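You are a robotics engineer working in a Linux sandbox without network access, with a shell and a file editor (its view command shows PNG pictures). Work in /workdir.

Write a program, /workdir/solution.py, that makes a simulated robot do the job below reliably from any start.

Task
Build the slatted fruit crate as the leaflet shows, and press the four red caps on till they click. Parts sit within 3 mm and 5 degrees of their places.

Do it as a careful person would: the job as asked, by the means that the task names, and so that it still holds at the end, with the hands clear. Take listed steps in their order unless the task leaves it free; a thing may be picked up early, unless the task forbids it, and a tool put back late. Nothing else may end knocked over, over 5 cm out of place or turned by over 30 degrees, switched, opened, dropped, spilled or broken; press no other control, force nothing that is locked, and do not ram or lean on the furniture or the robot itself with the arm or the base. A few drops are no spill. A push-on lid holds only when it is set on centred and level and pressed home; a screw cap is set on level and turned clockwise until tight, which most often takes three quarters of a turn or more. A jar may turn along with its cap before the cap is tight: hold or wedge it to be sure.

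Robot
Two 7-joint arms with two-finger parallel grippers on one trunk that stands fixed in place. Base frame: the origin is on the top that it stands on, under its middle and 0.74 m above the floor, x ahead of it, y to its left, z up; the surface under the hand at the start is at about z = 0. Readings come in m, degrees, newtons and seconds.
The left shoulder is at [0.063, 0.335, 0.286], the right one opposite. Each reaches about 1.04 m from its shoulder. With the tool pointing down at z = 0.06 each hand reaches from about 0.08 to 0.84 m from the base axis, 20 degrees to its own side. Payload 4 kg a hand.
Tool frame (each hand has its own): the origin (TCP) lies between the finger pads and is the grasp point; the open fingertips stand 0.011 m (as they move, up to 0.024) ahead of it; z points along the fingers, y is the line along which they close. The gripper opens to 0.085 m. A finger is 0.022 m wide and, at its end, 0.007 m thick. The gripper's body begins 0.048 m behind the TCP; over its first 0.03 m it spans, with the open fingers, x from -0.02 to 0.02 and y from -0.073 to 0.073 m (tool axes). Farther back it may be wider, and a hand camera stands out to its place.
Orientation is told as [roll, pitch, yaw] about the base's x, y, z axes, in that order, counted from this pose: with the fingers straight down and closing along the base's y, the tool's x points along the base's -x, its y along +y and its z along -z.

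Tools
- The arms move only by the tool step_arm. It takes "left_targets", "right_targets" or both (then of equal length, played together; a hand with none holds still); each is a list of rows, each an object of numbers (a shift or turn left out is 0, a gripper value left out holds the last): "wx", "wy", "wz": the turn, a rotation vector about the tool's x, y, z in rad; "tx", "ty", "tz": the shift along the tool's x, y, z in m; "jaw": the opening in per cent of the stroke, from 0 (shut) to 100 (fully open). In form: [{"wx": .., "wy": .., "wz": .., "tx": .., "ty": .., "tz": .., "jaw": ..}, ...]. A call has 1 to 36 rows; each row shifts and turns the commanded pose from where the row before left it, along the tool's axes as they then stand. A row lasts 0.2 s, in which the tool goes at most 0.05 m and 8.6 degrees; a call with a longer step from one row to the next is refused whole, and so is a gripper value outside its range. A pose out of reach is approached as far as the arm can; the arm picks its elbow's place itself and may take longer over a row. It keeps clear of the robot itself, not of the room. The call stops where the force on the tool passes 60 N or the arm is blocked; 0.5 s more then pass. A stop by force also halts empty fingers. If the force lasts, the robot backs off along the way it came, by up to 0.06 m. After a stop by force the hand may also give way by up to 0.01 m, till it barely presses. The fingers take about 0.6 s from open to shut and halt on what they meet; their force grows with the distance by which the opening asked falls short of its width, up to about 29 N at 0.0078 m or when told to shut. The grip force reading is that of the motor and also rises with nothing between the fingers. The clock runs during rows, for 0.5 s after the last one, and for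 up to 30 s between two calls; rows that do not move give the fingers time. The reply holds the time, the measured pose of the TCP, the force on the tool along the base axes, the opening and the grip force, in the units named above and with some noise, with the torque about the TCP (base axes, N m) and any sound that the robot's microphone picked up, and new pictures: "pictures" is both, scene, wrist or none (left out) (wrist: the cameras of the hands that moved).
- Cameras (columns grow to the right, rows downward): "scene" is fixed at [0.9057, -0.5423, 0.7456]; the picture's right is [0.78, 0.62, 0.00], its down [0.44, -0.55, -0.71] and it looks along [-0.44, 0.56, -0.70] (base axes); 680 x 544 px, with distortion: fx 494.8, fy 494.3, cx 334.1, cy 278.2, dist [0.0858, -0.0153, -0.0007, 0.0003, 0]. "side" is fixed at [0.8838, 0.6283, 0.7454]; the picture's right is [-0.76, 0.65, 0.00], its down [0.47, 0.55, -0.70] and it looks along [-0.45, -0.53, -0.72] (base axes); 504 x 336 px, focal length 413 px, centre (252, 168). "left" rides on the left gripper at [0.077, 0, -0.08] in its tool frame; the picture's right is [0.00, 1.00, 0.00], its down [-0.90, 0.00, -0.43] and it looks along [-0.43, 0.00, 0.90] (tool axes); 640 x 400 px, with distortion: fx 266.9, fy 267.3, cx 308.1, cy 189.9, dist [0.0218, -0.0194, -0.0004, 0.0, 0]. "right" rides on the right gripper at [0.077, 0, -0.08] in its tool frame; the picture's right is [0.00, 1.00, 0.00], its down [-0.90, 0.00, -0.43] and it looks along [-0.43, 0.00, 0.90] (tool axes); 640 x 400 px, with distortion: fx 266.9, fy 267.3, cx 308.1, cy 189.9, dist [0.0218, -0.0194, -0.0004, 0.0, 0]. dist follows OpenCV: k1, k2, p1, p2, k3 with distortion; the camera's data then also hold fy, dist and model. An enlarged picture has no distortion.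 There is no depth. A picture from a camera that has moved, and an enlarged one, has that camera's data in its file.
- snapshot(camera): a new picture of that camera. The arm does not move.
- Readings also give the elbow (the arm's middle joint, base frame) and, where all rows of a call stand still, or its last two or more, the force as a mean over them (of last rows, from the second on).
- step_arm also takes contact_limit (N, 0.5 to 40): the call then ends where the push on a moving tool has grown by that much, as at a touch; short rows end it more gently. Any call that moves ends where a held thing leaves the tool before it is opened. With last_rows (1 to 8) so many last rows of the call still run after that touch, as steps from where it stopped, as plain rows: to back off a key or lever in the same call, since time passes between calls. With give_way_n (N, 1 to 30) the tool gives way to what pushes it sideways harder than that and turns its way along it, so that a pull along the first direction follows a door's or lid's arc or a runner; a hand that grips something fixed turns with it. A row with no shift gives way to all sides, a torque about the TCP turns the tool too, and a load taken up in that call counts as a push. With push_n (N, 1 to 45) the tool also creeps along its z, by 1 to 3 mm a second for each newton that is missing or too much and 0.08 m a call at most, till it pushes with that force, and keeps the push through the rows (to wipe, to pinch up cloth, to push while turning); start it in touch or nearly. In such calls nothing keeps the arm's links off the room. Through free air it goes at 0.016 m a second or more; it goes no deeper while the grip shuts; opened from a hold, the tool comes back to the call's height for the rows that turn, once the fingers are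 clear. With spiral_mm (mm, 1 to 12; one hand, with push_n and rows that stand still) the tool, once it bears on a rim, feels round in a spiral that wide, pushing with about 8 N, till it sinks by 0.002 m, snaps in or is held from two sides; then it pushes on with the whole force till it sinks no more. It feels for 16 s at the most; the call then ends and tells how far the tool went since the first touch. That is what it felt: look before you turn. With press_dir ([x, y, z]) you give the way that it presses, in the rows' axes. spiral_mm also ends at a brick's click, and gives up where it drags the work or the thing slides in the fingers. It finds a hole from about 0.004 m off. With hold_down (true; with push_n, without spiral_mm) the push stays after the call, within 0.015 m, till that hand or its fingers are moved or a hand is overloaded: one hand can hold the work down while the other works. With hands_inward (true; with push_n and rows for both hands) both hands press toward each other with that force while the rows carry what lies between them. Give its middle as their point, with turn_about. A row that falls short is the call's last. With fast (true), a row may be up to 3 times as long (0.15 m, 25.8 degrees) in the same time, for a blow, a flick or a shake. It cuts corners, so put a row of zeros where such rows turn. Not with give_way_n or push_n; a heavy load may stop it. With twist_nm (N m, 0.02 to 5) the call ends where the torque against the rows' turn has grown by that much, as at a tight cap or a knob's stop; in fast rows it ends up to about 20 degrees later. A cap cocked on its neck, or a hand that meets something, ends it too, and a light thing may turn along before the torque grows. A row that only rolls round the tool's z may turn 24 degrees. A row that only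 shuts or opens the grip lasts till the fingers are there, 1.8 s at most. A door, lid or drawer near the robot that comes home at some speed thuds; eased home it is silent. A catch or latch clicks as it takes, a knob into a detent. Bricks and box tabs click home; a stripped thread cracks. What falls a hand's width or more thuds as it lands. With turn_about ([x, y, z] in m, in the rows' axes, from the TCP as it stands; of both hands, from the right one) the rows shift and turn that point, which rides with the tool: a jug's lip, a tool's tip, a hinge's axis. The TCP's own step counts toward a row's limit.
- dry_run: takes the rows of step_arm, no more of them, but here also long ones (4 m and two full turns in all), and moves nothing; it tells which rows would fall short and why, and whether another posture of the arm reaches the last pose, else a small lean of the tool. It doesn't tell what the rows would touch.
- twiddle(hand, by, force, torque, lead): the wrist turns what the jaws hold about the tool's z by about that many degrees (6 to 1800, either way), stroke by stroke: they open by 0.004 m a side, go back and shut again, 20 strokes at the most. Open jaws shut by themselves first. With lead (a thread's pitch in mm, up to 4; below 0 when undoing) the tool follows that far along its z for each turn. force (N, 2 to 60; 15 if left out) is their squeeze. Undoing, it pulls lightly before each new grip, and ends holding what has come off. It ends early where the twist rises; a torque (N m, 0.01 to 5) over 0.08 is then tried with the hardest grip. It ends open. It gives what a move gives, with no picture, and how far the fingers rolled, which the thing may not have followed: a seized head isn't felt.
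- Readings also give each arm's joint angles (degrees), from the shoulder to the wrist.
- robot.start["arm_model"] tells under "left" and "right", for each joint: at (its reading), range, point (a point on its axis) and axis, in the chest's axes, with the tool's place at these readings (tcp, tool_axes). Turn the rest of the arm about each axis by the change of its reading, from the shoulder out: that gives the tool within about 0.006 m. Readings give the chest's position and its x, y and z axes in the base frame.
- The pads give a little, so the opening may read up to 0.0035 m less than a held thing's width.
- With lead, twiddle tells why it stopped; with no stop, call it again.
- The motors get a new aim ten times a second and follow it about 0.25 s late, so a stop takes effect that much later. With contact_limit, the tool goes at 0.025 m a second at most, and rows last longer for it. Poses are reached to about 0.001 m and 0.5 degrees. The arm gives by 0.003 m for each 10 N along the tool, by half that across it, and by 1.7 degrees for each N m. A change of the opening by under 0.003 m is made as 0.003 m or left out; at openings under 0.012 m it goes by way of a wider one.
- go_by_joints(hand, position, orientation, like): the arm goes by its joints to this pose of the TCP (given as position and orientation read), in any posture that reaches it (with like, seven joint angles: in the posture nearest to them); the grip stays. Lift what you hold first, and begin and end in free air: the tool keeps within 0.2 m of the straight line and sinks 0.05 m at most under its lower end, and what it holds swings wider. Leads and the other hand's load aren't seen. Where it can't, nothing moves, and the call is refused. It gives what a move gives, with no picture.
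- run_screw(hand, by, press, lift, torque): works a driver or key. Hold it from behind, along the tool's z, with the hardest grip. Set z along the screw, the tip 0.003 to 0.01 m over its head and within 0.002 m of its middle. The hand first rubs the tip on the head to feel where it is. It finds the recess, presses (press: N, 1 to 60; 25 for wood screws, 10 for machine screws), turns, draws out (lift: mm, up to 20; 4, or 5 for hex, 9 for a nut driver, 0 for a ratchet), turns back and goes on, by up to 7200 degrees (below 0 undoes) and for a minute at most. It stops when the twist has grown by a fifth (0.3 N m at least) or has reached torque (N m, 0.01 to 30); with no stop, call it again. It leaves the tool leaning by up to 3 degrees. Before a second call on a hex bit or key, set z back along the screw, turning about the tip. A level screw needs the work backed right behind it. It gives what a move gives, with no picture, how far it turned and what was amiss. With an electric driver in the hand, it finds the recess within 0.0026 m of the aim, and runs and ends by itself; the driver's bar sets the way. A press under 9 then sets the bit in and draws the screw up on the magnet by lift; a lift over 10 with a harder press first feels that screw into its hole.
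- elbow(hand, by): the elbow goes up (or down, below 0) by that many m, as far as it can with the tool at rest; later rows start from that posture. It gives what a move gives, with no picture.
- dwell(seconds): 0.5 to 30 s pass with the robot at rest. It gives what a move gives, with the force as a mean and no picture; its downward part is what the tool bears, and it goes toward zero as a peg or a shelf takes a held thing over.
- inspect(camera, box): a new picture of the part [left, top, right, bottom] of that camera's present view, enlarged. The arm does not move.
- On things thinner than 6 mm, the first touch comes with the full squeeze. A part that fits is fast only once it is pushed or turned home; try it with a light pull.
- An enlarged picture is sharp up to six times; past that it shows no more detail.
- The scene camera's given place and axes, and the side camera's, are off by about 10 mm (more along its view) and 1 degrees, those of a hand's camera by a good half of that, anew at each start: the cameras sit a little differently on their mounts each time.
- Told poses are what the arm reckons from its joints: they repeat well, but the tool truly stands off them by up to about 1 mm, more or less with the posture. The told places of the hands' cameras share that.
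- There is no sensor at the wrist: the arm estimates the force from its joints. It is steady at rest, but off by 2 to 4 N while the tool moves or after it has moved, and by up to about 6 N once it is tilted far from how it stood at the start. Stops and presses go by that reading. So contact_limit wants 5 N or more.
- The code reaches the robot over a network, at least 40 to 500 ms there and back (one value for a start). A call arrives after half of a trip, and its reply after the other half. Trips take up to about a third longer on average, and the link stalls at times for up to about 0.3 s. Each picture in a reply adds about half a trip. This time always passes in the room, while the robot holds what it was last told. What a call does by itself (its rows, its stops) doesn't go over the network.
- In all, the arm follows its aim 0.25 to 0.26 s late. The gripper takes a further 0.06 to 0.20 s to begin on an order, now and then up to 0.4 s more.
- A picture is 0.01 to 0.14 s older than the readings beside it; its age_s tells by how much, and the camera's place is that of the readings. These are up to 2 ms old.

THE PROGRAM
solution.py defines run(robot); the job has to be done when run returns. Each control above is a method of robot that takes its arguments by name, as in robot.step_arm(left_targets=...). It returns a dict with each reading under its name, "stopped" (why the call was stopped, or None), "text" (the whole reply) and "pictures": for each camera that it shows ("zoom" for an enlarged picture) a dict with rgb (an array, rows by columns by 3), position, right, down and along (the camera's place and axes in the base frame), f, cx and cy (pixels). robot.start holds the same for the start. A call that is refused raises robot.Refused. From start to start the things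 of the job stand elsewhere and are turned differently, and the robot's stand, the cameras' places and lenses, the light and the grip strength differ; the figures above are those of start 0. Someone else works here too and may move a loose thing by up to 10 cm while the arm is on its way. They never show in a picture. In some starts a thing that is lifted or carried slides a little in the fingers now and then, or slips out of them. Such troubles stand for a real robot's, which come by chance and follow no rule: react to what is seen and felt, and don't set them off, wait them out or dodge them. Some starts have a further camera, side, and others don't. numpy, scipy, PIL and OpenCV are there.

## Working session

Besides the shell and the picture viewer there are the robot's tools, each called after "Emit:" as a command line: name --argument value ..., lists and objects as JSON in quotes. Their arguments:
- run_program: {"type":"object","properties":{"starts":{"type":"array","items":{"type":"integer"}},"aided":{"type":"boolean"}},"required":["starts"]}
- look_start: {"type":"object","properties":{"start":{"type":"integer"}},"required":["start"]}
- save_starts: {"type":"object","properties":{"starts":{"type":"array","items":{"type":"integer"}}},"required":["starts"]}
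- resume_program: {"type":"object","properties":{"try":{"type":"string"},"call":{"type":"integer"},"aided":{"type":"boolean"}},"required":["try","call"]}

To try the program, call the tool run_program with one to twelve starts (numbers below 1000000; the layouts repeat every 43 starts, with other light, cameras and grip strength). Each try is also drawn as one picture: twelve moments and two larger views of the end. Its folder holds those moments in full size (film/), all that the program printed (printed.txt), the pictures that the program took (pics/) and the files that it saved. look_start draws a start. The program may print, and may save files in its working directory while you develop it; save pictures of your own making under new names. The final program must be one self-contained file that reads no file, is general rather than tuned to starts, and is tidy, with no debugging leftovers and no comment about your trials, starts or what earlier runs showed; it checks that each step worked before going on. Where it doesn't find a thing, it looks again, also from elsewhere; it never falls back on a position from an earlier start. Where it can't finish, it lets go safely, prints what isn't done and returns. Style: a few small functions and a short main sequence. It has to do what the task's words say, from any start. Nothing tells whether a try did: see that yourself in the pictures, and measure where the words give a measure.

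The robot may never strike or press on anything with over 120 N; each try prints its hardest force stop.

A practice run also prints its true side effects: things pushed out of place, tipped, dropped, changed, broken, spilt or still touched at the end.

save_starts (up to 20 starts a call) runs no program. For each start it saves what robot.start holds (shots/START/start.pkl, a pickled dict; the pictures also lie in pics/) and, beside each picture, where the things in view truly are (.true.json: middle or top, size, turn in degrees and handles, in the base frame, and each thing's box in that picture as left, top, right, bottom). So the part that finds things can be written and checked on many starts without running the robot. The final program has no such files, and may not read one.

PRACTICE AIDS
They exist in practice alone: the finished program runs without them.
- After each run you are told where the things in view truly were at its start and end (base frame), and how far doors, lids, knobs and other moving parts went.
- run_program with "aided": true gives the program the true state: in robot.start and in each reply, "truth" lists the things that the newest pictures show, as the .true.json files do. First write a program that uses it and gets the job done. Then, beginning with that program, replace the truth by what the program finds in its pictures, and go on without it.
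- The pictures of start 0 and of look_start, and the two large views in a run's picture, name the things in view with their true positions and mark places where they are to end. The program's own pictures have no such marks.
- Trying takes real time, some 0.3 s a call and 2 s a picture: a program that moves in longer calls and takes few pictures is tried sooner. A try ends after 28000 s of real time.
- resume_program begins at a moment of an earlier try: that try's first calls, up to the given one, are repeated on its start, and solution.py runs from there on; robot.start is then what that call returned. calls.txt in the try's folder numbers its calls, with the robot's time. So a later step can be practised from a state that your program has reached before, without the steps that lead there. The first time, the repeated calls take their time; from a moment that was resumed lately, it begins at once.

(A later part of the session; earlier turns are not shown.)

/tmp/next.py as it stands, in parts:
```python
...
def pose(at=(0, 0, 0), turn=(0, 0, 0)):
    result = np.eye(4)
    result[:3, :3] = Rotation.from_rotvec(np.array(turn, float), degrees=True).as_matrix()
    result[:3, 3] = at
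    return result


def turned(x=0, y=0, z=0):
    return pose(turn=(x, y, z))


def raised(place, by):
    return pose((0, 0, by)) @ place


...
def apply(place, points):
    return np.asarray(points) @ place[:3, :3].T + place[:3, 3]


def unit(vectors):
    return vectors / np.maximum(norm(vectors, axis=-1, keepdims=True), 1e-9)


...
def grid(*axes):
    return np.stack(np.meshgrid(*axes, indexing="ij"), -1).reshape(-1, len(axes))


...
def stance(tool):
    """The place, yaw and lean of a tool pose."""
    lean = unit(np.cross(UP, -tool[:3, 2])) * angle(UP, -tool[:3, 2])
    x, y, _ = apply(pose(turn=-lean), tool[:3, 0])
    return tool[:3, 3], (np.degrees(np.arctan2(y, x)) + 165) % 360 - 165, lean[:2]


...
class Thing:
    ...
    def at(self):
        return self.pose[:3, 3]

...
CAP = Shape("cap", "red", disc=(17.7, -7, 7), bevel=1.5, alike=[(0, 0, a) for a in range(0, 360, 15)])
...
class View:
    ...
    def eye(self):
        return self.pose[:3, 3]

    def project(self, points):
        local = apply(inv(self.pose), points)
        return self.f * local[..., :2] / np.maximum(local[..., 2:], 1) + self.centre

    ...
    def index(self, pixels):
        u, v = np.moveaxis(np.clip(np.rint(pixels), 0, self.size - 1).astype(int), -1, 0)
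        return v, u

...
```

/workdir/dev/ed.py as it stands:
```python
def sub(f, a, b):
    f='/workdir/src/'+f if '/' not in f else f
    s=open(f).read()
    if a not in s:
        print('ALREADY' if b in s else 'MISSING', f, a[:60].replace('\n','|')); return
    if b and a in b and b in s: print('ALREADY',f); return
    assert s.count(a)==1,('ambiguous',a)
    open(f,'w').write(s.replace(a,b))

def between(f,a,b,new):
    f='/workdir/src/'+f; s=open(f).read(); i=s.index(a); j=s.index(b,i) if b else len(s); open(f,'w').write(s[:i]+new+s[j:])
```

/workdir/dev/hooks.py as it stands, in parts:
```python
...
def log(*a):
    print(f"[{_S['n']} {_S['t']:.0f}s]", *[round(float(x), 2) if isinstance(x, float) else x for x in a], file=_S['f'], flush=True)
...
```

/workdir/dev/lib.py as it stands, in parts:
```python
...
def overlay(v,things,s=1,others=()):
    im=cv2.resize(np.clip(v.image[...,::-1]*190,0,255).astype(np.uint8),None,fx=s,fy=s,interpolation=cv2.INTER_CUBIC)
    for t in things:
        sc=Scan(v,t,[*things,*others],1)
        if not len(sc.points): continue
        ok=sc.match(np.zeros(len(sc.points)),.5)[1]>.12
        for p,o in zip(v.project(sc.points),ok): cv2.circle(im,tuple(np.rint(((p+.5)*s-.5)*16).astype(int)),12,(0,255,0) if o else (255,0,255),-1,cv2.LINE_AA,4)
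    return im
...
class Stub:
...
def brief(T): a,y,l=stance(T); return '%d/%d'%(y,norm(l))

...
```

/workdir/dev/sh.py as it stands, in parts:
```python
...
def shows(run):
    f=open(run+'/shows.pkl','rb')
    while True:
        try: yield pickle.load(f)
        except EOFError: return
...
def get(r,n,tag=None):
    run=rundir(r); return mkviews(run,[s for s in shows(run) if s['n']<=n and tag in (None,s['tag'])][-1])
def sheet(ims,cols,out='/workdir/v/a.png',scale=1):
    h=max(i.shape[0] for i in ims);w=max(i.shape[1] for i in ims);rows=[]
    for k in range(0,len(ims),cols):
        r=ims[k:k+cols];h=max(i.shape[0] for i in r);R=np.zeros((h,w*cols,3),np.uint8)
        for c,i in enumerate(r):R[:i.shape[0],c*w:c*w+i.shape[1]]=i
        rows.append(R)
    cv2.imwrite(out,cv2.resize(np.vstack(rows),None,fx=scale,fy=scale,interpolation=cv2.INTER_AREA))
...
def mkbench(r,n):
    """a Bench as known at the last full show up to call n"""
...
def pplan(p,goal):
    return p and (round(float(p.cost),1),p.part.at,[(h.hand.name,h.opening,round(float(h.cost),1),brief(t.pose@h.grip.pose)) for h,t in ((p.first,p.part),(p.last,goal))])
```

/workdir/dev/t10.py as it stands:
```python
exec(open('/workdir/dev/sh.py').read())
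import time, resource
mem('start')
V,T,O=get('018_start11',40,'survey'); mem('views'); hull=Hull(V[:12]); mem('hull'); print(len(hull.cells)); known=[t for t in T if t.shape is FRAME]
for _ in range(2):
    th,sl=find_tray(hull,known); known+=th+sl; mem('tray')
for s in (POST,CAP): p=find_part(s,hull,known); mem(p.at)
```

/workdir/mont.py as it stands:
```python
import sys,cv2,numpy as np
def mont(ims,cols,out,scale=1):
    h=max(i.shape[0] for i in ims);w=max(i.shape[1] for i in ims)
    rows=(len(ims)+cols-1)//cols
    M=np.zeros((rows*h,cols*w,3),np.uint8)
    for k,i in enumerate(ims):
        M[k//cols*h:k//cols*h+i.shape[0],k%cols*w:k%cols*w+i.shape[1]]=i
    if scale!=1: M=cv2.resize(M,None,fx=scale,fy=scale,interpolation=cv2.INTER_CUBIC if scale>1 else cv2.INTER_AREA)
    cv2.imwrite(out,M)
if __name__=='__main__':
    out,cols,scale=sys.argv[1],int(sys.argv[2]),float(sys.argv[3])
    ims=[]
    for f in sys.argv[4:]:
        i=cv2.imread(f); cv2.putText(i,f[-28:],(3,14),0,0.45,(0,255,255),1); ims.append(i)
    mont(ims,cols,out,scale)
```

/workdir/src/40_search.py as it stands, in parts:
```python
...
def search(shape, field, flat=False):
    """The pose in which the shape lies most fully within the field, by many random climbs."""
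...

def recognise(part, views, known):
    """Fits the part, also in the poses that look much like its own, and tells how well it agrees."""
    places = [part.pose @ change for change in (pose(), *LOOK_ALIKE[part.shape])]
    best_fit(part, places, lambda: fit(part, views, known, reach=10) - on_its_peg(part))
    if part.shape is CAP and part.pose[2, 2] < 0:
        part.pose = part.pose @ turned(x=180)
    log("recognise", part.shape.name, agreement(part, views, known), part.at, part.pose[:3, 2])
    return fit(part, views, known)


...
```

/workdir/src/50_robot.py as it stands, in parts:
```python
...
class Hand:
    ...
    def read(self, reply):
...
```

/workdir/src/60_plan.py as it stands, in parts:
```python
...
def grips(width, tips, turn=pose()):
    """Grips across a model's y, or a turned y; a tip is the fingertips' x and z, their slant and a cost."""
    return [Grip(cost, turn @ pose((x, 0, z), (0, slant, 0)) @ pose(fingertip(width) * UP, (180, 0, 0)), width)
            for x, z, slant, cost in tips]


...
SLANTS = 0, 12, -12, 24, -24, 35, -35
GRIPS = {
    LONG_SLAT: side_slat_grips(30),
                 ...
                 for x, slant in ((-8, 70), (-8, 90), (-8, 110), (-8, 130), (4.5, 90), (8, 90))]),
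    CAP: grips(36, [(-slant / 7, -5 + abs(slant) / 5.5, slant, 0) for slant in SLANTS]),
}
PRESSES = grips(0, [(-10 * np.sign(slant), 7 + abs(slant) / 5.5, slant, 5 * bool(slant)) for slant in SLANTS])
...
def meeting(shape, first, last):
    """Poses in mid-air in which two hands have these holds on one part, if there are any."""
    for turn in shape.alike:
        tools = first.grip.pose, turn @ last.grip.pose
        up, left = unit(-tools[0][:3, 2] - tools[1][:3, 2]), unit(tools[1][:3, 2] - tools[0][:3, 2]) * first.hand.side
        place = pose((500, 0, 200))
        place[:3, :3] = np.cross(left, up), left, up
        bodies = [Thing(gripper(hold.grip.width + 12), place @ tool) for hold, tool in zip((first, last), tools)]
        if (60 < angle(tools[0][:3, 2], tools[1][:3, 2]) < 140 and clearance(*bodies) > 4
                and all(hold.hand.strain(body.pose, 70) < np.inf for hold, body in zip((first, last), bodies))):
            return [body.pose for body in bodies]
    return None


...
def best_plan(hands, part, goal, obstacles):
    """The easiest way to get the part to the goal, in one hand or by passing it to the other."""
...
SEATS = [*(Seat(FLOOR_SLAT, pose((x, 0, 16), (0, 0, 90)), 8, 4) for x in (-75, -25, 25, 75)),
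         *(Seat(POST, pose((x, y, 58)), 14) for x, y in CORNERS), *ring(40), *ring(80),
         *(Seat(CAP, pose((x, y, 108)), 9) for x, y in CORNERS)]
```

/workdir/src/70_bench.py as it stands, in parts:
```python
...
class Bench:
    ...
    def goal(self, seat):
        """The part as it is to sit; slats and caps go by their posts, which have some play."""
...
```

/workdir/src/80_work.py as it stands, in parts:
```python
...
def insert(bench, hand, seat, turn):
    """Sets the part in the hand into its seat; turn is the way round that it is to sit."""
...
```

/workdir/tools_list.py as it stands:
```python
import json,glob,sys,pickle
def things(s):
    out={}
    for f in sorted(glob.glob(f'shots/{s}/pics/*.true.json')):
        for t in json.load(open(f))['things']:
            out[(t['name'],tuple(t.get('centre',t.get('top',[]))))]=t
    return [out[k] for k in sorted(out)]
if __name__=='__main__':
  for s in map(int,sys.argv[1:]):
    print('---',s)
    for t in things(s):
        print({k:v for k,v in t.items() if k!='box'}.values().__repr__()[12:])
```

```bash
cd /workdir; export OMP_NUM_THREADS=1; for s in 2:830 13:915 14:975 20:1012; do ./L 023_start${s%:*} $((${s#*:}-20)) ${s#*:} | grep -E "plan|grasp" | cut -c1-60; done; cat > dev/t12.py <<'EOF'
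exec(open('/workdir/dev/sh.py').read())
ims=[]
for a in sys.argv[2:]:
    r,n=a.split(':'); V,T,O=get(r,int(n),sys.argv[1])
    ims+=[overlay(v,T*int(os.environ.get('O',1)),1,O) for v in V]
sheet(ims,int(os.environ.get('C',3)),scale=float(os.environ.get('S',.6)))
EOF
O=0 python3 dev/t12.py close 023_start2:830 023_start13:915 023_start14:975 023_start20:1012
```

```text
[813] plan 17 6.41 [('left', 48, ([559.43, 90.89, 27.87]), -
[817] grasp cap [561.65 87.92 8.32] 0.89
[906] plan 18 6.3 [('left', 48, ([621.77, 69.55, 28.27]), -5
[910] grasp cap [623.82 67.43 8.87] 0.89
[967] plan 19 12.78 [('right', 42, ([534.45, -69.17, 48.03])
[971] grasp cap [534.43 -65.74 28.23] 0.93
[1005] plan 18 7.17 [('left', 48, ([542.17, 62.55, 43.97]), 
[1009] grasp cap [538.74 62.02 22.95] 0.96
```

View /workdir/v/a.png

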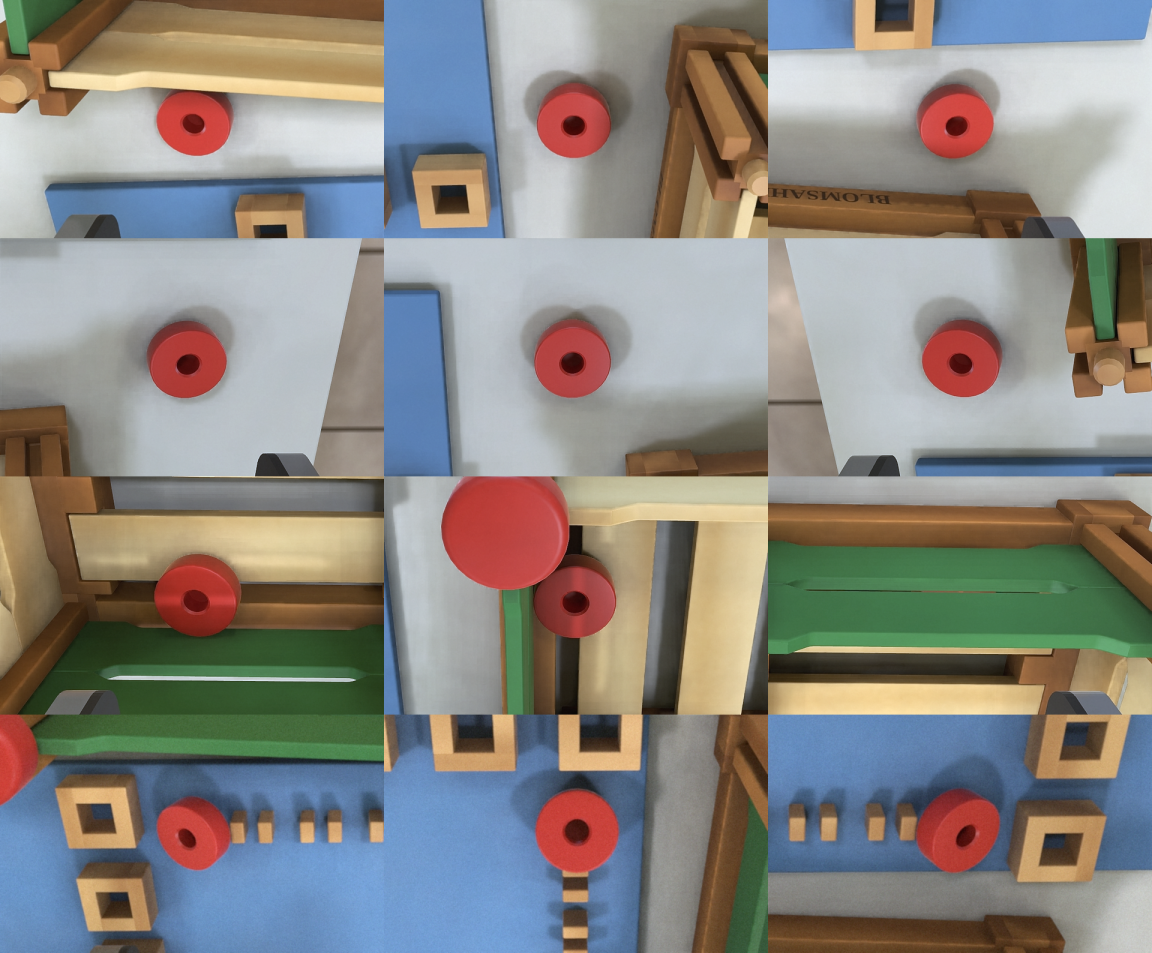

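```bash
cd /workdir; export OMP_NUM_THREADS=1; python3 - <<'EOF'
import sys; sys.path.insert(0,'dev')
from ed import sub
sub('src/40_search.py', """    if part.shape is CAP and part.pose[2, 2] < 0:
""", """    if part.shape is CAP and sum(right_way_round(part, view, known) for view in views) < 0:
""")
sub('src/40_search.py', """def recognise(""", """def right_way_round(cap, view, known):
    \"\"\"Above zero where the view shows the cap's plain top or its dark hole on the side that the model has it.\"\"\"
    facing = unit(apply(inv(cap.pose), view.eye))[2]
    points = apply(cap.pose, grid((-8, 0, 8), (-8, 0, 8), [7 * np.sign(facing)]))
    shades = view.image[view.index(view.project(points))].sum(1)
    return facing * view.shows(points, known)[4] * (shades[4] / np.median(shades) - 0.8)


def recognise(""")
sub('src/60_plan.py', """    CAP: grips(36, [(-slant / 7, -5 + abs(slant) / 5.5, slant, 0) for slant in SLANTS]),
""", """    CAP: grips(36, CAP_TIPS) + grips(36, CAP_TIPS, turned(x=180)) + grips(36, [(-8, 0, slant, 3) for slant in (60, 90, 120)]),
""")
sub('src/60_plan.py', """GRIPS = {""", """CAP_TIPS = [(-slant / 7, z + slant / 5.5, slant, z + 5) for slant in (0, 12, 24, 35) for z in (-5, -1)]
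GRIPS = {""")
EOF
sed -i 's/print(len(hull.cells)); //' dev/t10.py; python3 dev/t10.py
cat > dev/t13.py <<'EOF'
exec(open('/workdir/dev/sh.py').read())
for a in ['023_start2:830','023_start13:915','023_start14:975','023_start20:1012','023_start15:890','023_start17:880','023_start18:760','018_start3:700','018_start4:700','018_start5:700']:
    r,n=a.split(':'); n=int(n); V,T,O=get(r,n,'close'); c=T[0]
    votes=np.array([right_way_round(c,v,O) for v in V]); recognise(c,V,O)
    b=mkbench(r,n); b.loose=[t for t in O if t.shape is CAP and t.at[2]<60]+[c]
    k=[k for k in range(20) if k not in b.fitted][0]; goal=b.goal(SEATS[k]); t=time.time(); p=best_plan(b.hands,c,goal,b.obstacles)
    print(a,votes,c.pose[2,2].round(2),pplan(p,goal),p and p.meeting and [brief(m) for m in p.meeting],round(time.time()-t))
EOF
python3 dev/t13.py
```

```text
start 81 MB peak 81 now 0.7
views 159 MB peak 148 now 1.2
hull 159 MB peak 154 now 2.6
tray 198 MB peak 156 now 5.2
tray 200 MB peak 172 now 9.9
[544.7  260.51  60.57] 232 MB peak 151 now 13.6
[664.55 203.4   14.68] 232 MB peak 151 now 14.9
023_start2:830 [-0.36 -0.52 -0.42] -1.0 (24.0, array([561.73,  87.37,   8.24]), [('left', 48, 7.9, '92/26'), ('right', 48, 4.1, '10/23')]) ['-122/69', '57/69'] 2
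023_start13:915 [-0.4  -0.53 -0.4 ] -1.0 (22.7, array([624.15,  66.11,   8.62]), [('left', 48, 3.3, '-57/9'), ('right', 48, 7.3, '-40/34')]) ['-42/68', '105/68'] 1
023_start14:975 [-0.26 -0.47  0.  ] -1.0 (26.6, array([534.06, -65.8 ,  28.29]), [('right', 42, 10.5, '-94/26'), ('left', 48, 4.2, '13/23')]) ['57/69', '-122/69'] 3
023_start20:1012 [-0.25 -0.42 -0.26] -0.91 (29.5, array([538.95,  61.61,  22.8 ]), [('left', 48, 13.4, '116/27'), ('right', 48, 4.1, '-17/23')]) ['-122/69', '57/69'] 1
023_start15:890 [-0.37 -0.54 -0.43] -1.0 (23.4, array([599.58, 201.34,  15.97]), [('left', 48, 6.8, '-105/22'), ('right', 48, 4.6, '-45/23')]) ['-122/69', '57/69'] 1
023_start17:880 [0.12 0.11 0.13] 1.0 (8.7, array([646.51,  31.48,  14.94]), [('left', 48, 6.4, '82/13'), ('left', 48, 2.4, '-42/12')]) None 1
023_start18:760 [0.18 0.17 0.17] 1.0 (8.8, array([664.43, 253.24,  14.69]), [('left', 48, 5.9, '44/1'), ('left', 48, 2.9, '41/0')]) None 1
018_start3:700 [0.17 0.17 0.15] 1.0 (8.6, array([614.3 , 205.94,  14.44]), [('left', 48, 5.8, '-18/1'), ('left', 48, 2.8, '-9/0')]) None 1
018_start4:700 [0.17 0.2  0.17] 1.0 (7.5, array([661.57,  23.73,  14.49]), [('left', 48, 4.8, '-30/1'), ('left', 48, 2.8, '46/0')]) None 1
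018_start5:700 [0.17 0.19 0.17] 1.0 (17.2, array([664.28, 201.74,  14.1 ]), [('left', 48, 7.0, '51/13'), ('left', 48, 10.2, '108/12')]) None 1
```

```bash
cd /workdir; export OMP_NUM_THREADS=1; python3 - <<'EOF'
import sys; sys.path.insert(0,'dev')
from ed import sub
sub('src/60_plan.py', """CAP_TIPS = [(-slant / 7, z + slant / 5.5, slant, z + 5) for slant in (0, 12, 24, 35) for z in (-5, -1)]
""", """CAP_TIPS = [(0, 0, 0, 4), *((-slant / 7, -5 + abs(slant) / 5.5, slant, 0) for slant in SLANTS)]
""")
sub('src/60_plan.py', """ + grips(36, [(-8, 0, slant, 3) for slant in (60, 90, 120)]),""", """
    + grips(36, [(-8 * side, 0, slant * side, 3) for side in (1, -1) for slant in (70, 90, 110)]),""")
sub('src/60_plan.py', "pose((500, 0, 200))", "pose((500, 0, 230))")
EOF
./L 023_start21 300 330 "line_up|check" ; S=.55 C=3 python3 dev/sh.py 023_start21 308 312 319 321
```

```text
[313] recognise post 0.92 [569.35 76.82 20.84] [0.36 0.92 0.18]
[313] plan 7 26.34 [('right', 38, ([571.09, 75.23, 53.18]), 69.06, ([11.11, -0.08])), ('left', 38, ([342.1 , 10.27, 98.03]), 9.99, ([0., -0.]))]
[317] grasp post [570.05 76.13 20.86] 0.95
[319] jaw right 26.0 [-0.2 -0.3 1.1]
[321] reply stopped in row 10 (right hand): the held thing left the tool
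[322] reply heard: thud, thud
[322] SETBACK the post slipped out of the fingers
[322] caught the post slipped out of the fingers
```

View /workdir/v/a.png

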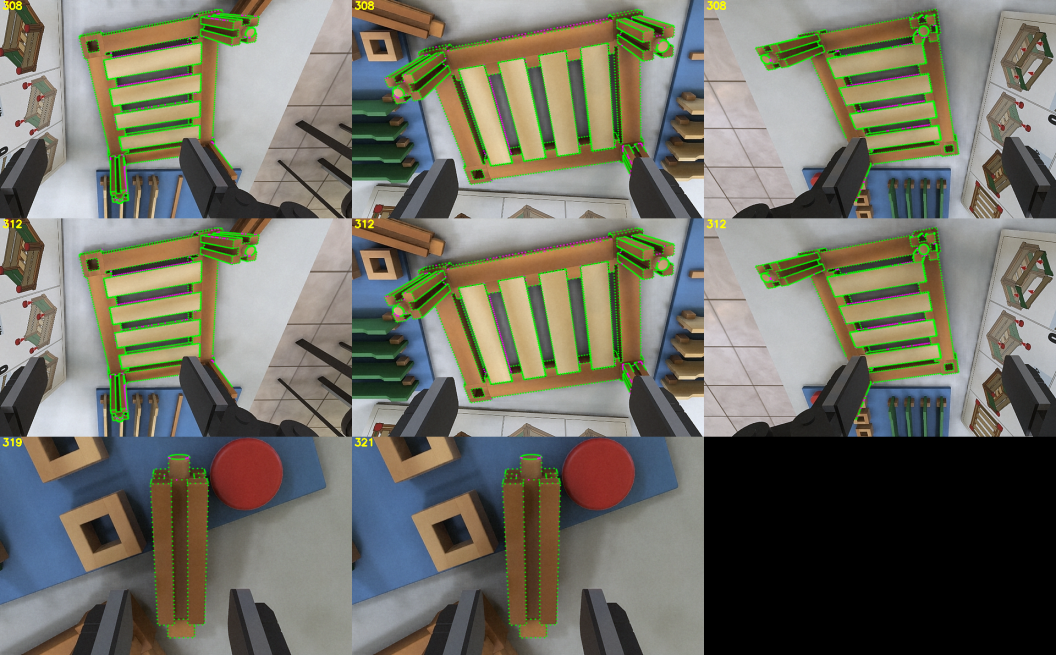

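```bash
cd /workdir; export OMP_NUM_THREADS=1; ./L 023_start16 70 100 "line_up|check|calib" | cut -c1-140;  ./L 023_start16 110 330 "line_up|check|calib|tray|scene|lower|sight" | grep -v "recognise [cp]" | cut -c1-120 | head -50; S=.6 python3 dev/t12.py close 023_start16:82 023_start16:192 023_start19:182 023_start19:264
```

```text
[71] tray wood tray [545.07 -324.73 -0. ] [0.93 0.63 0.54 0.51 0.93 0.63 0.54 0.51 0.93 0.63 0.4 0.35]
[71] tray post tray [544.75 230.04 -0. ] [0.51 0.51 0.95 0.66 0.51 0.51 0.41 0.33 0.35 0.35 0.95 0.66]
[71] recognise floor slat 0.3 [283.96 56.75 52.85] [0.87 0. 0.5 ]
[71] recognise floor slat 0.67 [768.25 405.4 74.46] [-0.99 0.12 -0.02]
[71] recognise post 0.38 [568.91 213.97 53.31] [-0.57 0.22 -0.8 ]
[71] recognise post 0.77 [584.95 204.19 62. ] [-0. 0. 1.]
[71] recognise post 0.82 [555.14 114.78 52.28] [-0. 0. 1.]
[71] recognise post 0.85 [580.19 344.1 51.91] [-0. -0. 1.]
[71] recognise post 0.76 [547.04 217.06 21.89] [-0.06 -1. 0.01]
[71] recognise cap 0.98 [665. 204.11 14.61] [0.01 -0. 1. ]
[71] recognise cap 0.88 [665.05 256.25 14.59] [0. 0. 1.]
[71] recognise cap 0.91 [641.08 137.95 14.81] [0. 0.01 1. ]
[71] recognise cap 0.94 [644.02 310.23 14.16] [0.01 0.02 1. ]
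[71] all found []
[72] scene [-3.09 4.98 18.4 -1.08 0.02 -0.04] 0.88
[79] recognise floor slat 0.85 [623.1 -351.79 20.35] [0. -0. 1.]
[79] plan 0 8.93 [('right', 44, ([623.11, -351.89, 42.42]), -0.02, ([0.25, 0.01])), ('right', 36, ([634.86, -74.62, 42.07]), 77.47, ([-0., -
[83] grasp floor slat [622.91 -352.16 20.43] 0.86
[84] reply stopped in row 13 (right hand): contact
[85] SETBACK the fingers are blocked on their way to the floor slat
[85] caught the fingers are blocked on their way to the floor slat
[111] recognise floor slat 0.28 [286.55 64.75 50.87] [0.96 0.13 0.25]
[111] recognise floor slat 0.6 [766.36 396.24 78.74] [-0.99 0.15 0.02]
[111] recognise floor slat 0.3 [290.02 40.81 60.38] [-0.75 -0.15 -0.64]
[111] recognise floor slat 0.33 [339.55 14.96 104.54] [0.6 0.23 -0.76]
[111] recognise floor slat 0.28 [290.49 39.82 66.61] [0.95 0.14 -0.27]
[117] recognise floor slat 0.29 [283.64 56.97 52.06] [0.88 0.01 0.48]
[117] recognise floor slat 0.38 [318.59 16.16 83.83] [-0.52 -0.43 0.74]
[117] recognise floor slat 0.34 [293.03 41.63 57.64] [0.94 0.1 0.33]
[117] recognise floor slat 0.32 [294.41 45.15 45.53] [0.58 -0.13 -0.81]
[117] recognise floor slat 0.3 [287.71 64.99 75.06] [0.34 0.12 -0.93]
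[123] recognise floor slat 0.33 [287.77 40.65 55.51] [-0.76 -0.11 -0.64]
[123] recognise floor slat 0.33 [290.23 41.51 57.57] [0.87 0.15 0.47]
[123] recognise floor slat 0.38 [306.39 36.8 88.61] [-0.63 -0.25 0.73]
[123] recognise floor slat 0.4 [326.03 9.12 87.39] [0.73 -0.31 -0.61]
[123] recognise floor slat 0.34 [292.27 41.31 57.51] [0.97 0.07 0.23]
[129] recognise floor slat 0.34 [289.24 57.64 52.99] [-0.92 -0.12 -0.38]
[129] recognise floor slat 0.41 [312.4 36.03 89.28] [0.63 0.22 -0.75]
[129] recognise floor slat 0.34 [288.3 39.76 79.35] [-0.55 -0.24 0.8 ]
[129] recognise floor slat 0.28 [291.53 62.16 75.7 ] [-0.3 0.22 -0.93]
[129] recognise floor slat 0.34 [284.61 57.09 49.85] [-0.89 -0.04 -0.44]
[136] recognise floor slat 0.34 [290.52 41.34 58.3 ] [-0.75 -0.16 -0.64]
[136] recognise floor slat 0.36 [304.53 38.4 85.6 ] [0.36 0.31 -0.88]
[136] recognise floor slat 0.32 [319.05 25.36 88.29] [-0.87 0.05 0.5 ]
[136] recognise floor slat 0.39 [337.18 14.68 103.59] [0.53 0.38 -0.76]
[136] recognise floor slat 0.29 [283.98 57.75 53.06] [0.91 -0.02 0.42]
[142] recognise floor slat 0.31 [288.2 57.98 55.91] [-0.91 -0.04 -0.41]
[142] recognise floor slat 0.34 [308.86 37.9 88.41] [0.3 0.32 -0.9 ]
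[142] recognise floor slat 0.36 [318.81 33.19 90.88] [0.8 0.05 -0.6 ]
[142] recognise floor slat 0.29 [291.36 51.68 74.35] [-0.03 0.21 -0.98]
[142] recognise floor slat 0.27 [294.09 62.87 75.57] [-0.76 0.16 -0.63]
[142] MISSING ['floor slat']
[149] recognise floor slat 0.97 [623.1 -243.99 20.13] [0. 0. 1.]
[149] plan 0 9.19 [('right', 44, ([623.12, -243.96, 42.2 ]), 0.00, ([-0.09, 0.05])), ('right', 36, ([634.97, -74.4 , 42.
[153] grasp floor slat [623.07 -243.7 20.13] 0.98
[155] jaw right 31.9 [-1.1 -0.7 0.6]
[189] recognise floor slat 0.63 [623.26 -297.73 20.13] [-0. 0. 1.]
[189] plan 1 0.79 [('right', 44, ([623.25, -297.71, 36.7 ]), -0.04, ([-0.06, -0.03])), ('right', 38, ([585.89, -63.55, 3
[193] grasp floor slat [623.05 -297.8 20.21] 0.61
[194] reply stopped in row 13 (right hand): contact
[195] SETBACK the fingers are blocked on their way to the floor slat
[195] caught the fingers are blocked on their way to the floor slat
[221] recognise floor slat 0.29 [288.99 57.23 58.96] [-0.91 -0.1 -0.4 ]
[221] recognise floor slat 0.34 [288.79 40.13 54.9 ] [-0.75 -0.11 -0.65]
[221] recognise floor slat 0.37 [308.74 35.9 90.07] [-0.68 -0.2 0.71]
[221] recognise floor slat 0.75 [766.92 423.16 65.06] [-0.72 -0.39 -0.57]
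[221] all found []
[229] recognise floor slat 0.85 [623.15 -352.02 20.31] [0. -0.01 1. ]
[229] plan 1 3.86 [('right', 44, ([598.17, -352.08, 36.91]), -0.05, ([0.3 , 0.08])), ('right', 38, ([580.8 , -87.99, 36.
[233] grasp floor slat [623.02 -352. 20.36] 0.85
[234] reply stopped in row 12 (right hand): contact
```

View /workdir/v/a.png

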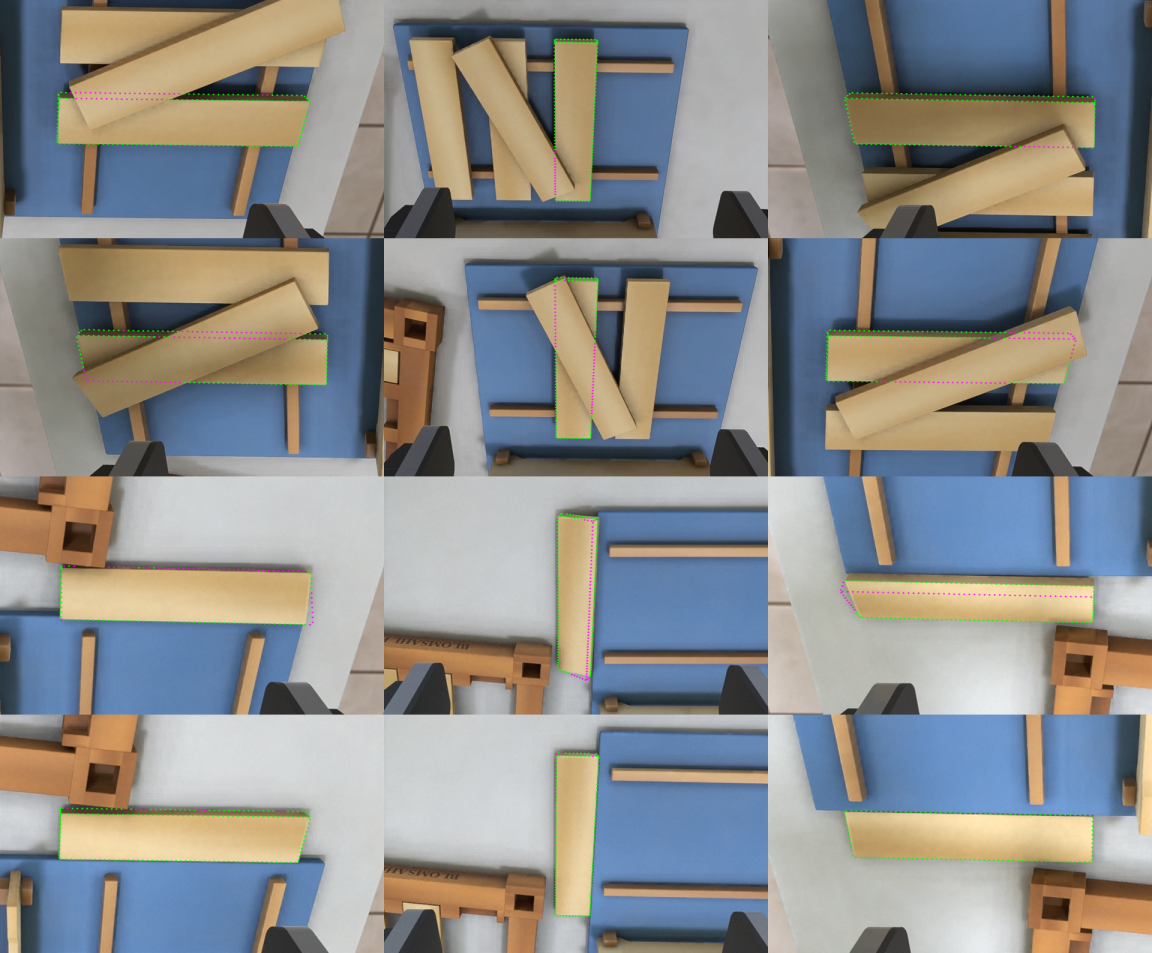

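```bash
cd /workdir; export OMP_NUM_THREADS=1; ./L 023_start15 1550 1575 "line_up|check" | cut -c1-200;  ./L 023_start20 1119 1131 "line_up|check|caught"; C=4 S=.5 python3 dev/t12.py close 023_start22:397 023_start22:532 023_start22:584; cp v/a.png v/b.png;  C=4 S=.5 python3 dev/sh.py 023_start15 1560 1565 1568; python3 mont.py v/a.png 1 1 v/b.png v/a.png
```

```text
[1552] recognise green slat 0.93 [427.5 -105.36 81.14] [0.01 0. -1. ]
[1552] plan 12 -0.32 [('right', 18, ([429.41, -105.42, 100.58]), -0.21, ([0.14, -0.29])), ('right', 18, ([430.41, -105.09, 99.44]), -0.47, ([-0., -0.]))]
[1556] grasp green slat [427.55 -105.81 81.11] 0.95
[1558] jaw right 6.1 [1.6 -0.8 2.8]
[1563] sight green slat slip [3.97 0.27 1.34 -0.13 -0.17 -0.05] [0.7 0.7 0.49 0.67]
[1564] reply heard: thud
[1566] sight green slat slip [0.94 0.31 0.6 -0.29 -0.18 -0.08] [0.81 0.83 0.6 0.61]
[1573] lower 7 [0.7 -0. 0.2] [-0.5 0.3 1.2]
[1574] lower 38.18 [-0.4 0.1 -0.48] [1.1 0.6 2.7]
[1122] reply stopped in row 10 (left hand): contact
[1122] lower 7 [2.84 -0.37 -3.76] [0.2 0.1 1.5]
[1122] RETRY
[1122] SETBACK the cap does not go into its seat
[1122] set_down cap [628.75 314.87 7.99] 44.76
[1124] reply the left forearm leant on something, up to 37 N hardest press of base, trunk or arm so far: 37 N
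[1124] short left [4.03 -4.53 -6.72 0.79 -0.3 0.17] [626.42 323. 57.82] -77.96 [-32.03 -7.56]
[1125] reply stopped in row 4 (left hand): the arm was blocked (forearm on something outside) the left forearm leant on something, up to 69 N hardest press of base, trunk
[1125] SETBACK the left arm did not get through
[1125] set_down cap [488.75 314.87 8.05] 43.61
[1126] reply the left forearm leant on something, up to 6 N hardest press of base, trunk or arm so far: 69 N stops so far: 1
[1127] reply stopped in row 11 (left hand): the arm was blocked the left wrist leant on something, up to 34 N hardest press of base, trunk or arm so far: 69 N stops so fa
[1127] SETBACK the left arm did not get through
[1127] set_down cap [628.75 314.87 8.36] 43.98
[1128] reply the left wrist leant on something, up to 12 N hardest press of base, trunk or arm so far: 69 N stops so far: 2
[1129] reply the left forearm leant on something, up to 38 N hardest press of base, trunk or arm so far: 69 N stops so far: 2
[1129] short left [5.32 -6.38 -8.26 0.83 -0.27 0.44] [625.82 323.04 58.09] -79.34 [-32.22 -8.94]
[1130] reply stopped in row 4 (left hand): the arm was blocked (forearm on something outside) the left forearm leant on something, up to 69 N hardest press of base, trunk
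[1130] SETBACK the left arm did not get through
[1131] reply the left forearm leant on something, up to 5 N hardest press of base, trunk or arm so far: 69 N stops so far: 3
[1131] UNDONE [18, 19]
[1131] end 4692 real s; cpu 430
```

View /workdir/v/a.png

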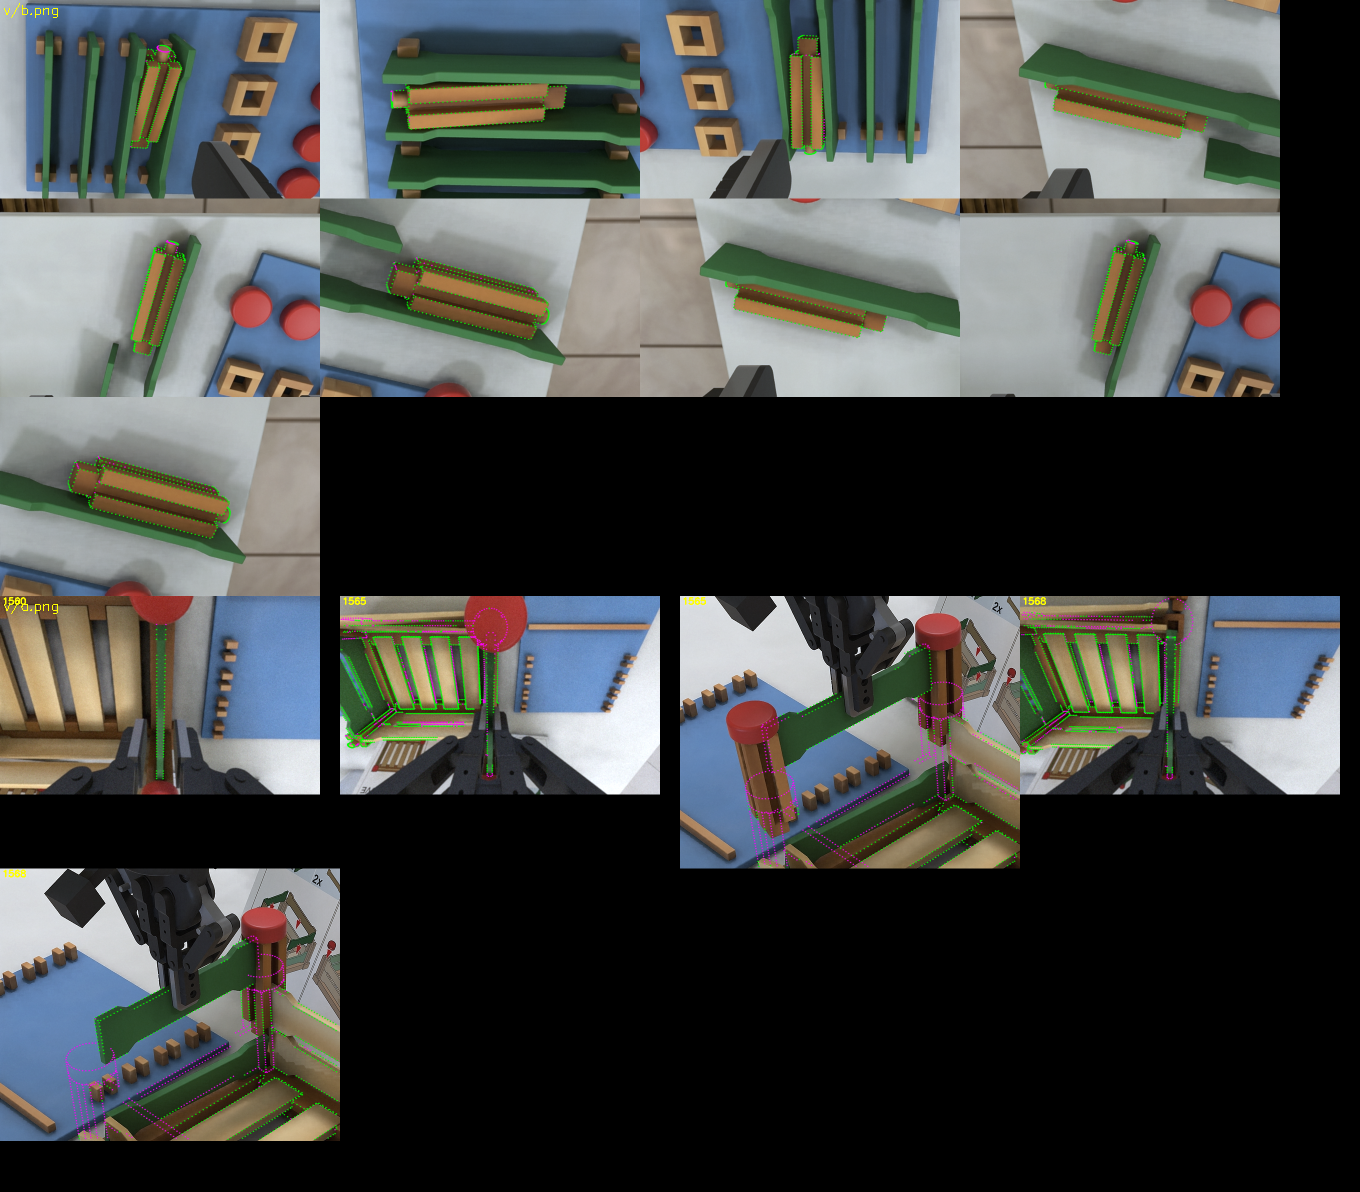

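```bash
cd /workdir; export OMP_NUM_THREADS=1; ./L 023_start15 1515 1551 "line_up" | grep -E "check (8|12|4|5|16) |green|calib|searched"; python3 - <<'EOF'
import re,glob,numpy as np,collections
np.set_printoptions(precision=1,suppress=True,linewidth=150)
D=collections.defaultdict(list)
for d in glob.glob('runs/018_start*')+glob.glob('runs/023_start*'):
    if d[-3:] in('t15','t16','rt0'): continue
    for l in open(d+'/log.txt'):
        m=re.search(r'check (\d+) (\S+) \[([^\]]*)',l)
        if m: D[int(m[1])//4].append([float(m[2]),*abs(np.array(m[3].split(),float))])
for k,v in sorted(D.items()):
    v=np.array(v); print(k,len(v),'agree',np.percentile(v[:,0],[0,.2,1]).round(2).tolist(),'99%',np.percentile(v[:,1:],99,axis=0),'max',v[:,1:].max(0),'norm',np.linalg.norm(v[:,1:4],axis=1).max().round(1))
EOF
python3 mont.py v/a.png 2 1.2 runs/023_start20/film/11*.png runs/023_start20/film/00*.png; awk '$1==1124' runs/023_start20/joints.txt
```

```text
[1530] calibrate right [1.46 0.92 -12.66 0.66 0.13 -0.82] 0.74
[1544] calibrate left [3.55 0.74 7.46 0.17 0.41 -0.06] 0.74
[1544] check 4 0.79 [0.03 0.07 0.56 -0.57 -0.36 0.07]
[1544] check 5 0.72 [0.76 -0.37 -0.16 0.48 -0.01 -0.53]
[1544] check 8 0.87 [0.11 0.69 0.57 -3.45 0.16 -0.07]
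[1544] check 12 0.69 [-0.51 0.58 0.21 5.05 0.53 -0.39]
[1544] check 16 0.94 [-0.03 0.16 0.73 0.24 -0.09 0.16]
[1544] recognise green slat 0.39 [433.92 -99.75 80.37] [-0. -0.33 0.95]
[1544] recognise green slat 0.68 [422.81 -105.86 80.07] [-0.01 0.1 1. ]
[1544] recognise green slat 0.69 [427.51 -105.93 80.1 ] [0.01 -0.1 -0.99]
[1544] recognise green slat 0.58 [424.86 -103.69 78.9 ] [0.01 -0.02 1. ]
[1544] recognise green slat 0.65 [433.68 -105.74 79.46] [0. 0.11 0.99]
0 1742 agree [0.31, 0.61, 0.62] 99% [1.1 0.8 0.8 1.2 0.4 0.4] max [1.4 1.  1.1 1.6 0.6 0.5] norm 1.6
1 1392 agree [0.39, 0.4, 0.47] 99% [1.1 1.1 1.  0.8 0.8 1.8] max [1.4 2.  1.3 1.5 1.  2.9] norm 2.0
2 1059 agree [0.47, 0.51, 0.69] 99% [1.3 1.6 1.4 2.7 0.6 0.4] max [1.5 1.9 2.1 3.3 0.8 0.7] norm 2.4
3 770 agree [0.59, 0.61, 0.65] 99% [1.8 1.5 1.  2.7 0.6 0.5] max [2.  1.8 1.1 4.7 0.8 1. ] norm 2.1
4 346 agree [0.8, 0.81, 0.85] 99% [0.9 0.9 1.3 0.8 1.  0.3] max [1.3 1.1 1.6 0.8 1.2 0.4] norm 1.7
1124 -49.3 81.7 -82.7 82.1 55.8 61.4 53.8 -48.3 28.8 -21.2 49.3 10.2 103.6 31.8 0.6307 0.3242 0.0657 0.4505 -0.6391 0.4203 0.3231 0.652 0.3531 0.1891 -0.484 0.656
```

View /workdir/v/a.png

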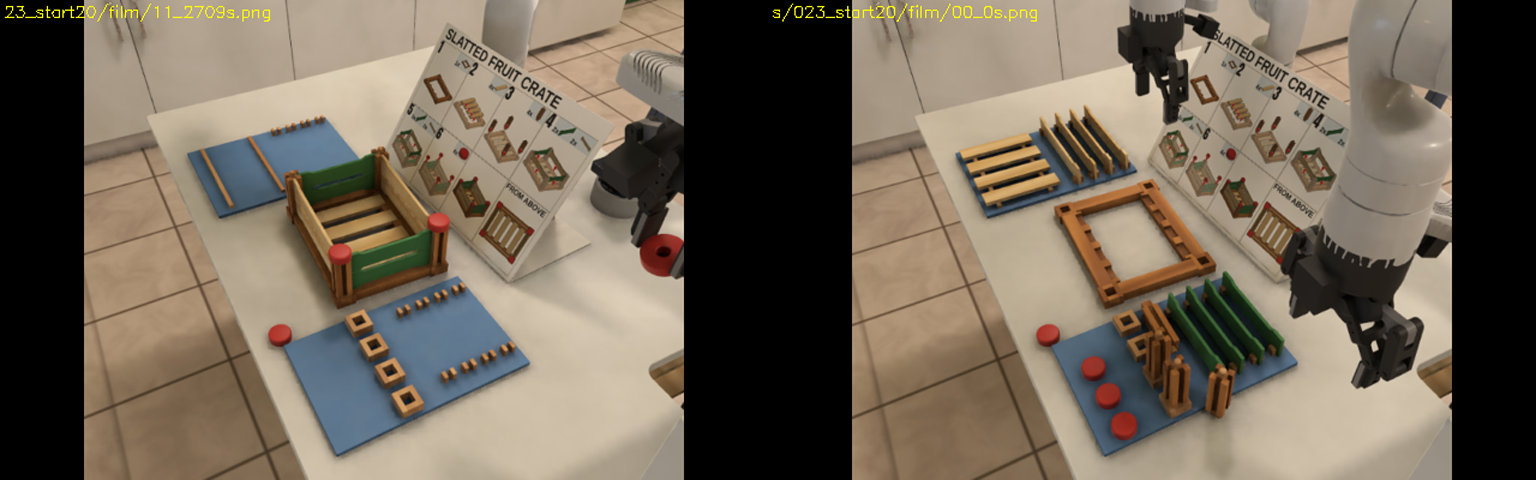

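```bash
cd /workdir; export OMP_NUM_THREADS=1; grep -l "leant" runs/0{18,23}_start*/log.txt; cat > dev/t14.py <<'EOF'
exec(open('/workdir/dev/lib.py').read())
np.set_printoptions(precision=0)
def fk(arm,q):
    T=np.eye(4)
    for p,a,q0,qq in zip(arm['point'],arm['axis'],arm['at'],q):
        p=1000*np.array(p); T=T@pose(p)@pose(turn=np.array(a)*(qq-q0))@pose(-p)
    E=np.eye(4); E[:3,:3]=np.array(arm['tool_axes']).T; E[:3,3]=1000*np.array(arm['tcp']); return raised(T@E,286)
for d in sorted(glob.glob('runs/%s_start*'%sys.argv[1])):
    n=int(d.split('start')[1]); j=np.loadtxt(d+'/joints.txt',ndmin=2)[3:]; st=Stub(0).start
    for h,q,e in (('left',j[:,1:8],j[:,21:24]),('right',j[:,8:15],j[:,24:27])):
        k=e[:,2].argmin()
        if e[k,2]<float(os.environ.get('Z',.47)): print(n,h,int(j[k,0]),'elbow',1000*e[k],'q',q[k],'tool',*[np.round(x) for x in stance(fk(st['arm_model'][h],q[k]))],'max j7',abs(q[:,6]).max())
EOF
python3 dev/t14.py 023
```

```text
runs/023_start20/log.txt
13 left 1424 elbow [417. 176. 446.] q [ 25.  68. -59.  40.  45.  80.  43.] tool [ 568. -151.  139.] -100.0 [-11.   2.] max j7 142.5
14 left 863 elbow [469. 341. 384.] q [ -0.  77. -70.  57.  68.  69.  -8.] tool [693.  43.  35.] -44.0 [-9. -7.] max j7 163.2
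14 right 768 elbow [ 394. -135.  451.] q [31. 67. -7. 45.  1. 58. 31.] tool [657.  95.  35.] 64.0 [10. -6.] max j7 133.1
16 right 645 elbow [246.   8. 455.] q [  62.   66.   62.   77.  -49.   73. -101.] tool [530. -50.  43.] -101.0 [-9.  2.] max j7 117.5
17 left 831 elbow [451. 275. 431.] q [  9.  70. -49.  54.  46.  71.  36.] tool [645.  35.  32.] -84.0 [-2.  0.] max j7 145.5
17 right 394 elbow [ 401. -162.  466.] q [ 27.  65. -54.  70.  52.  68.   8.] tool [440. 132.  47.] 90.0 [ 0. -0.] max j7 151.1
18 left 426 elbow [433. 206. 435.] q [ 19.  70. -37.  41.  36.  77.  50.] tool [652.  -9.  57.] -93.0 [0. 0.] max j7 132.1
19 right 229 elbow [ 407. -158.  451.] q [ 27.  66.  37.  54. -37.  70.  50.] tool [ 697. -173.   26.] 45.0 [0. 0.] max j7 103.5
2 left 970 elbow [392. 523. 457.] q [-29.  67. -55.  75.  48.  70.  23.] tool [608. 348.  30.] -51.0 [-4.  6.] max j7 143.2
20 left 1124 elbow [323. 652. 353.] q [-49.  82. -83.  82.  56.  61.  54.] tool [631. 325.  66.] -78.0 [-32.  -8.] max j7 162.0
22 left 496 elbow [396. 520. 454.] q [-28.  67. -46.  60.  45.  70.   2.] tool [682. 445.  40.] -15.0 [-0.  0.] max j7 118.5
```

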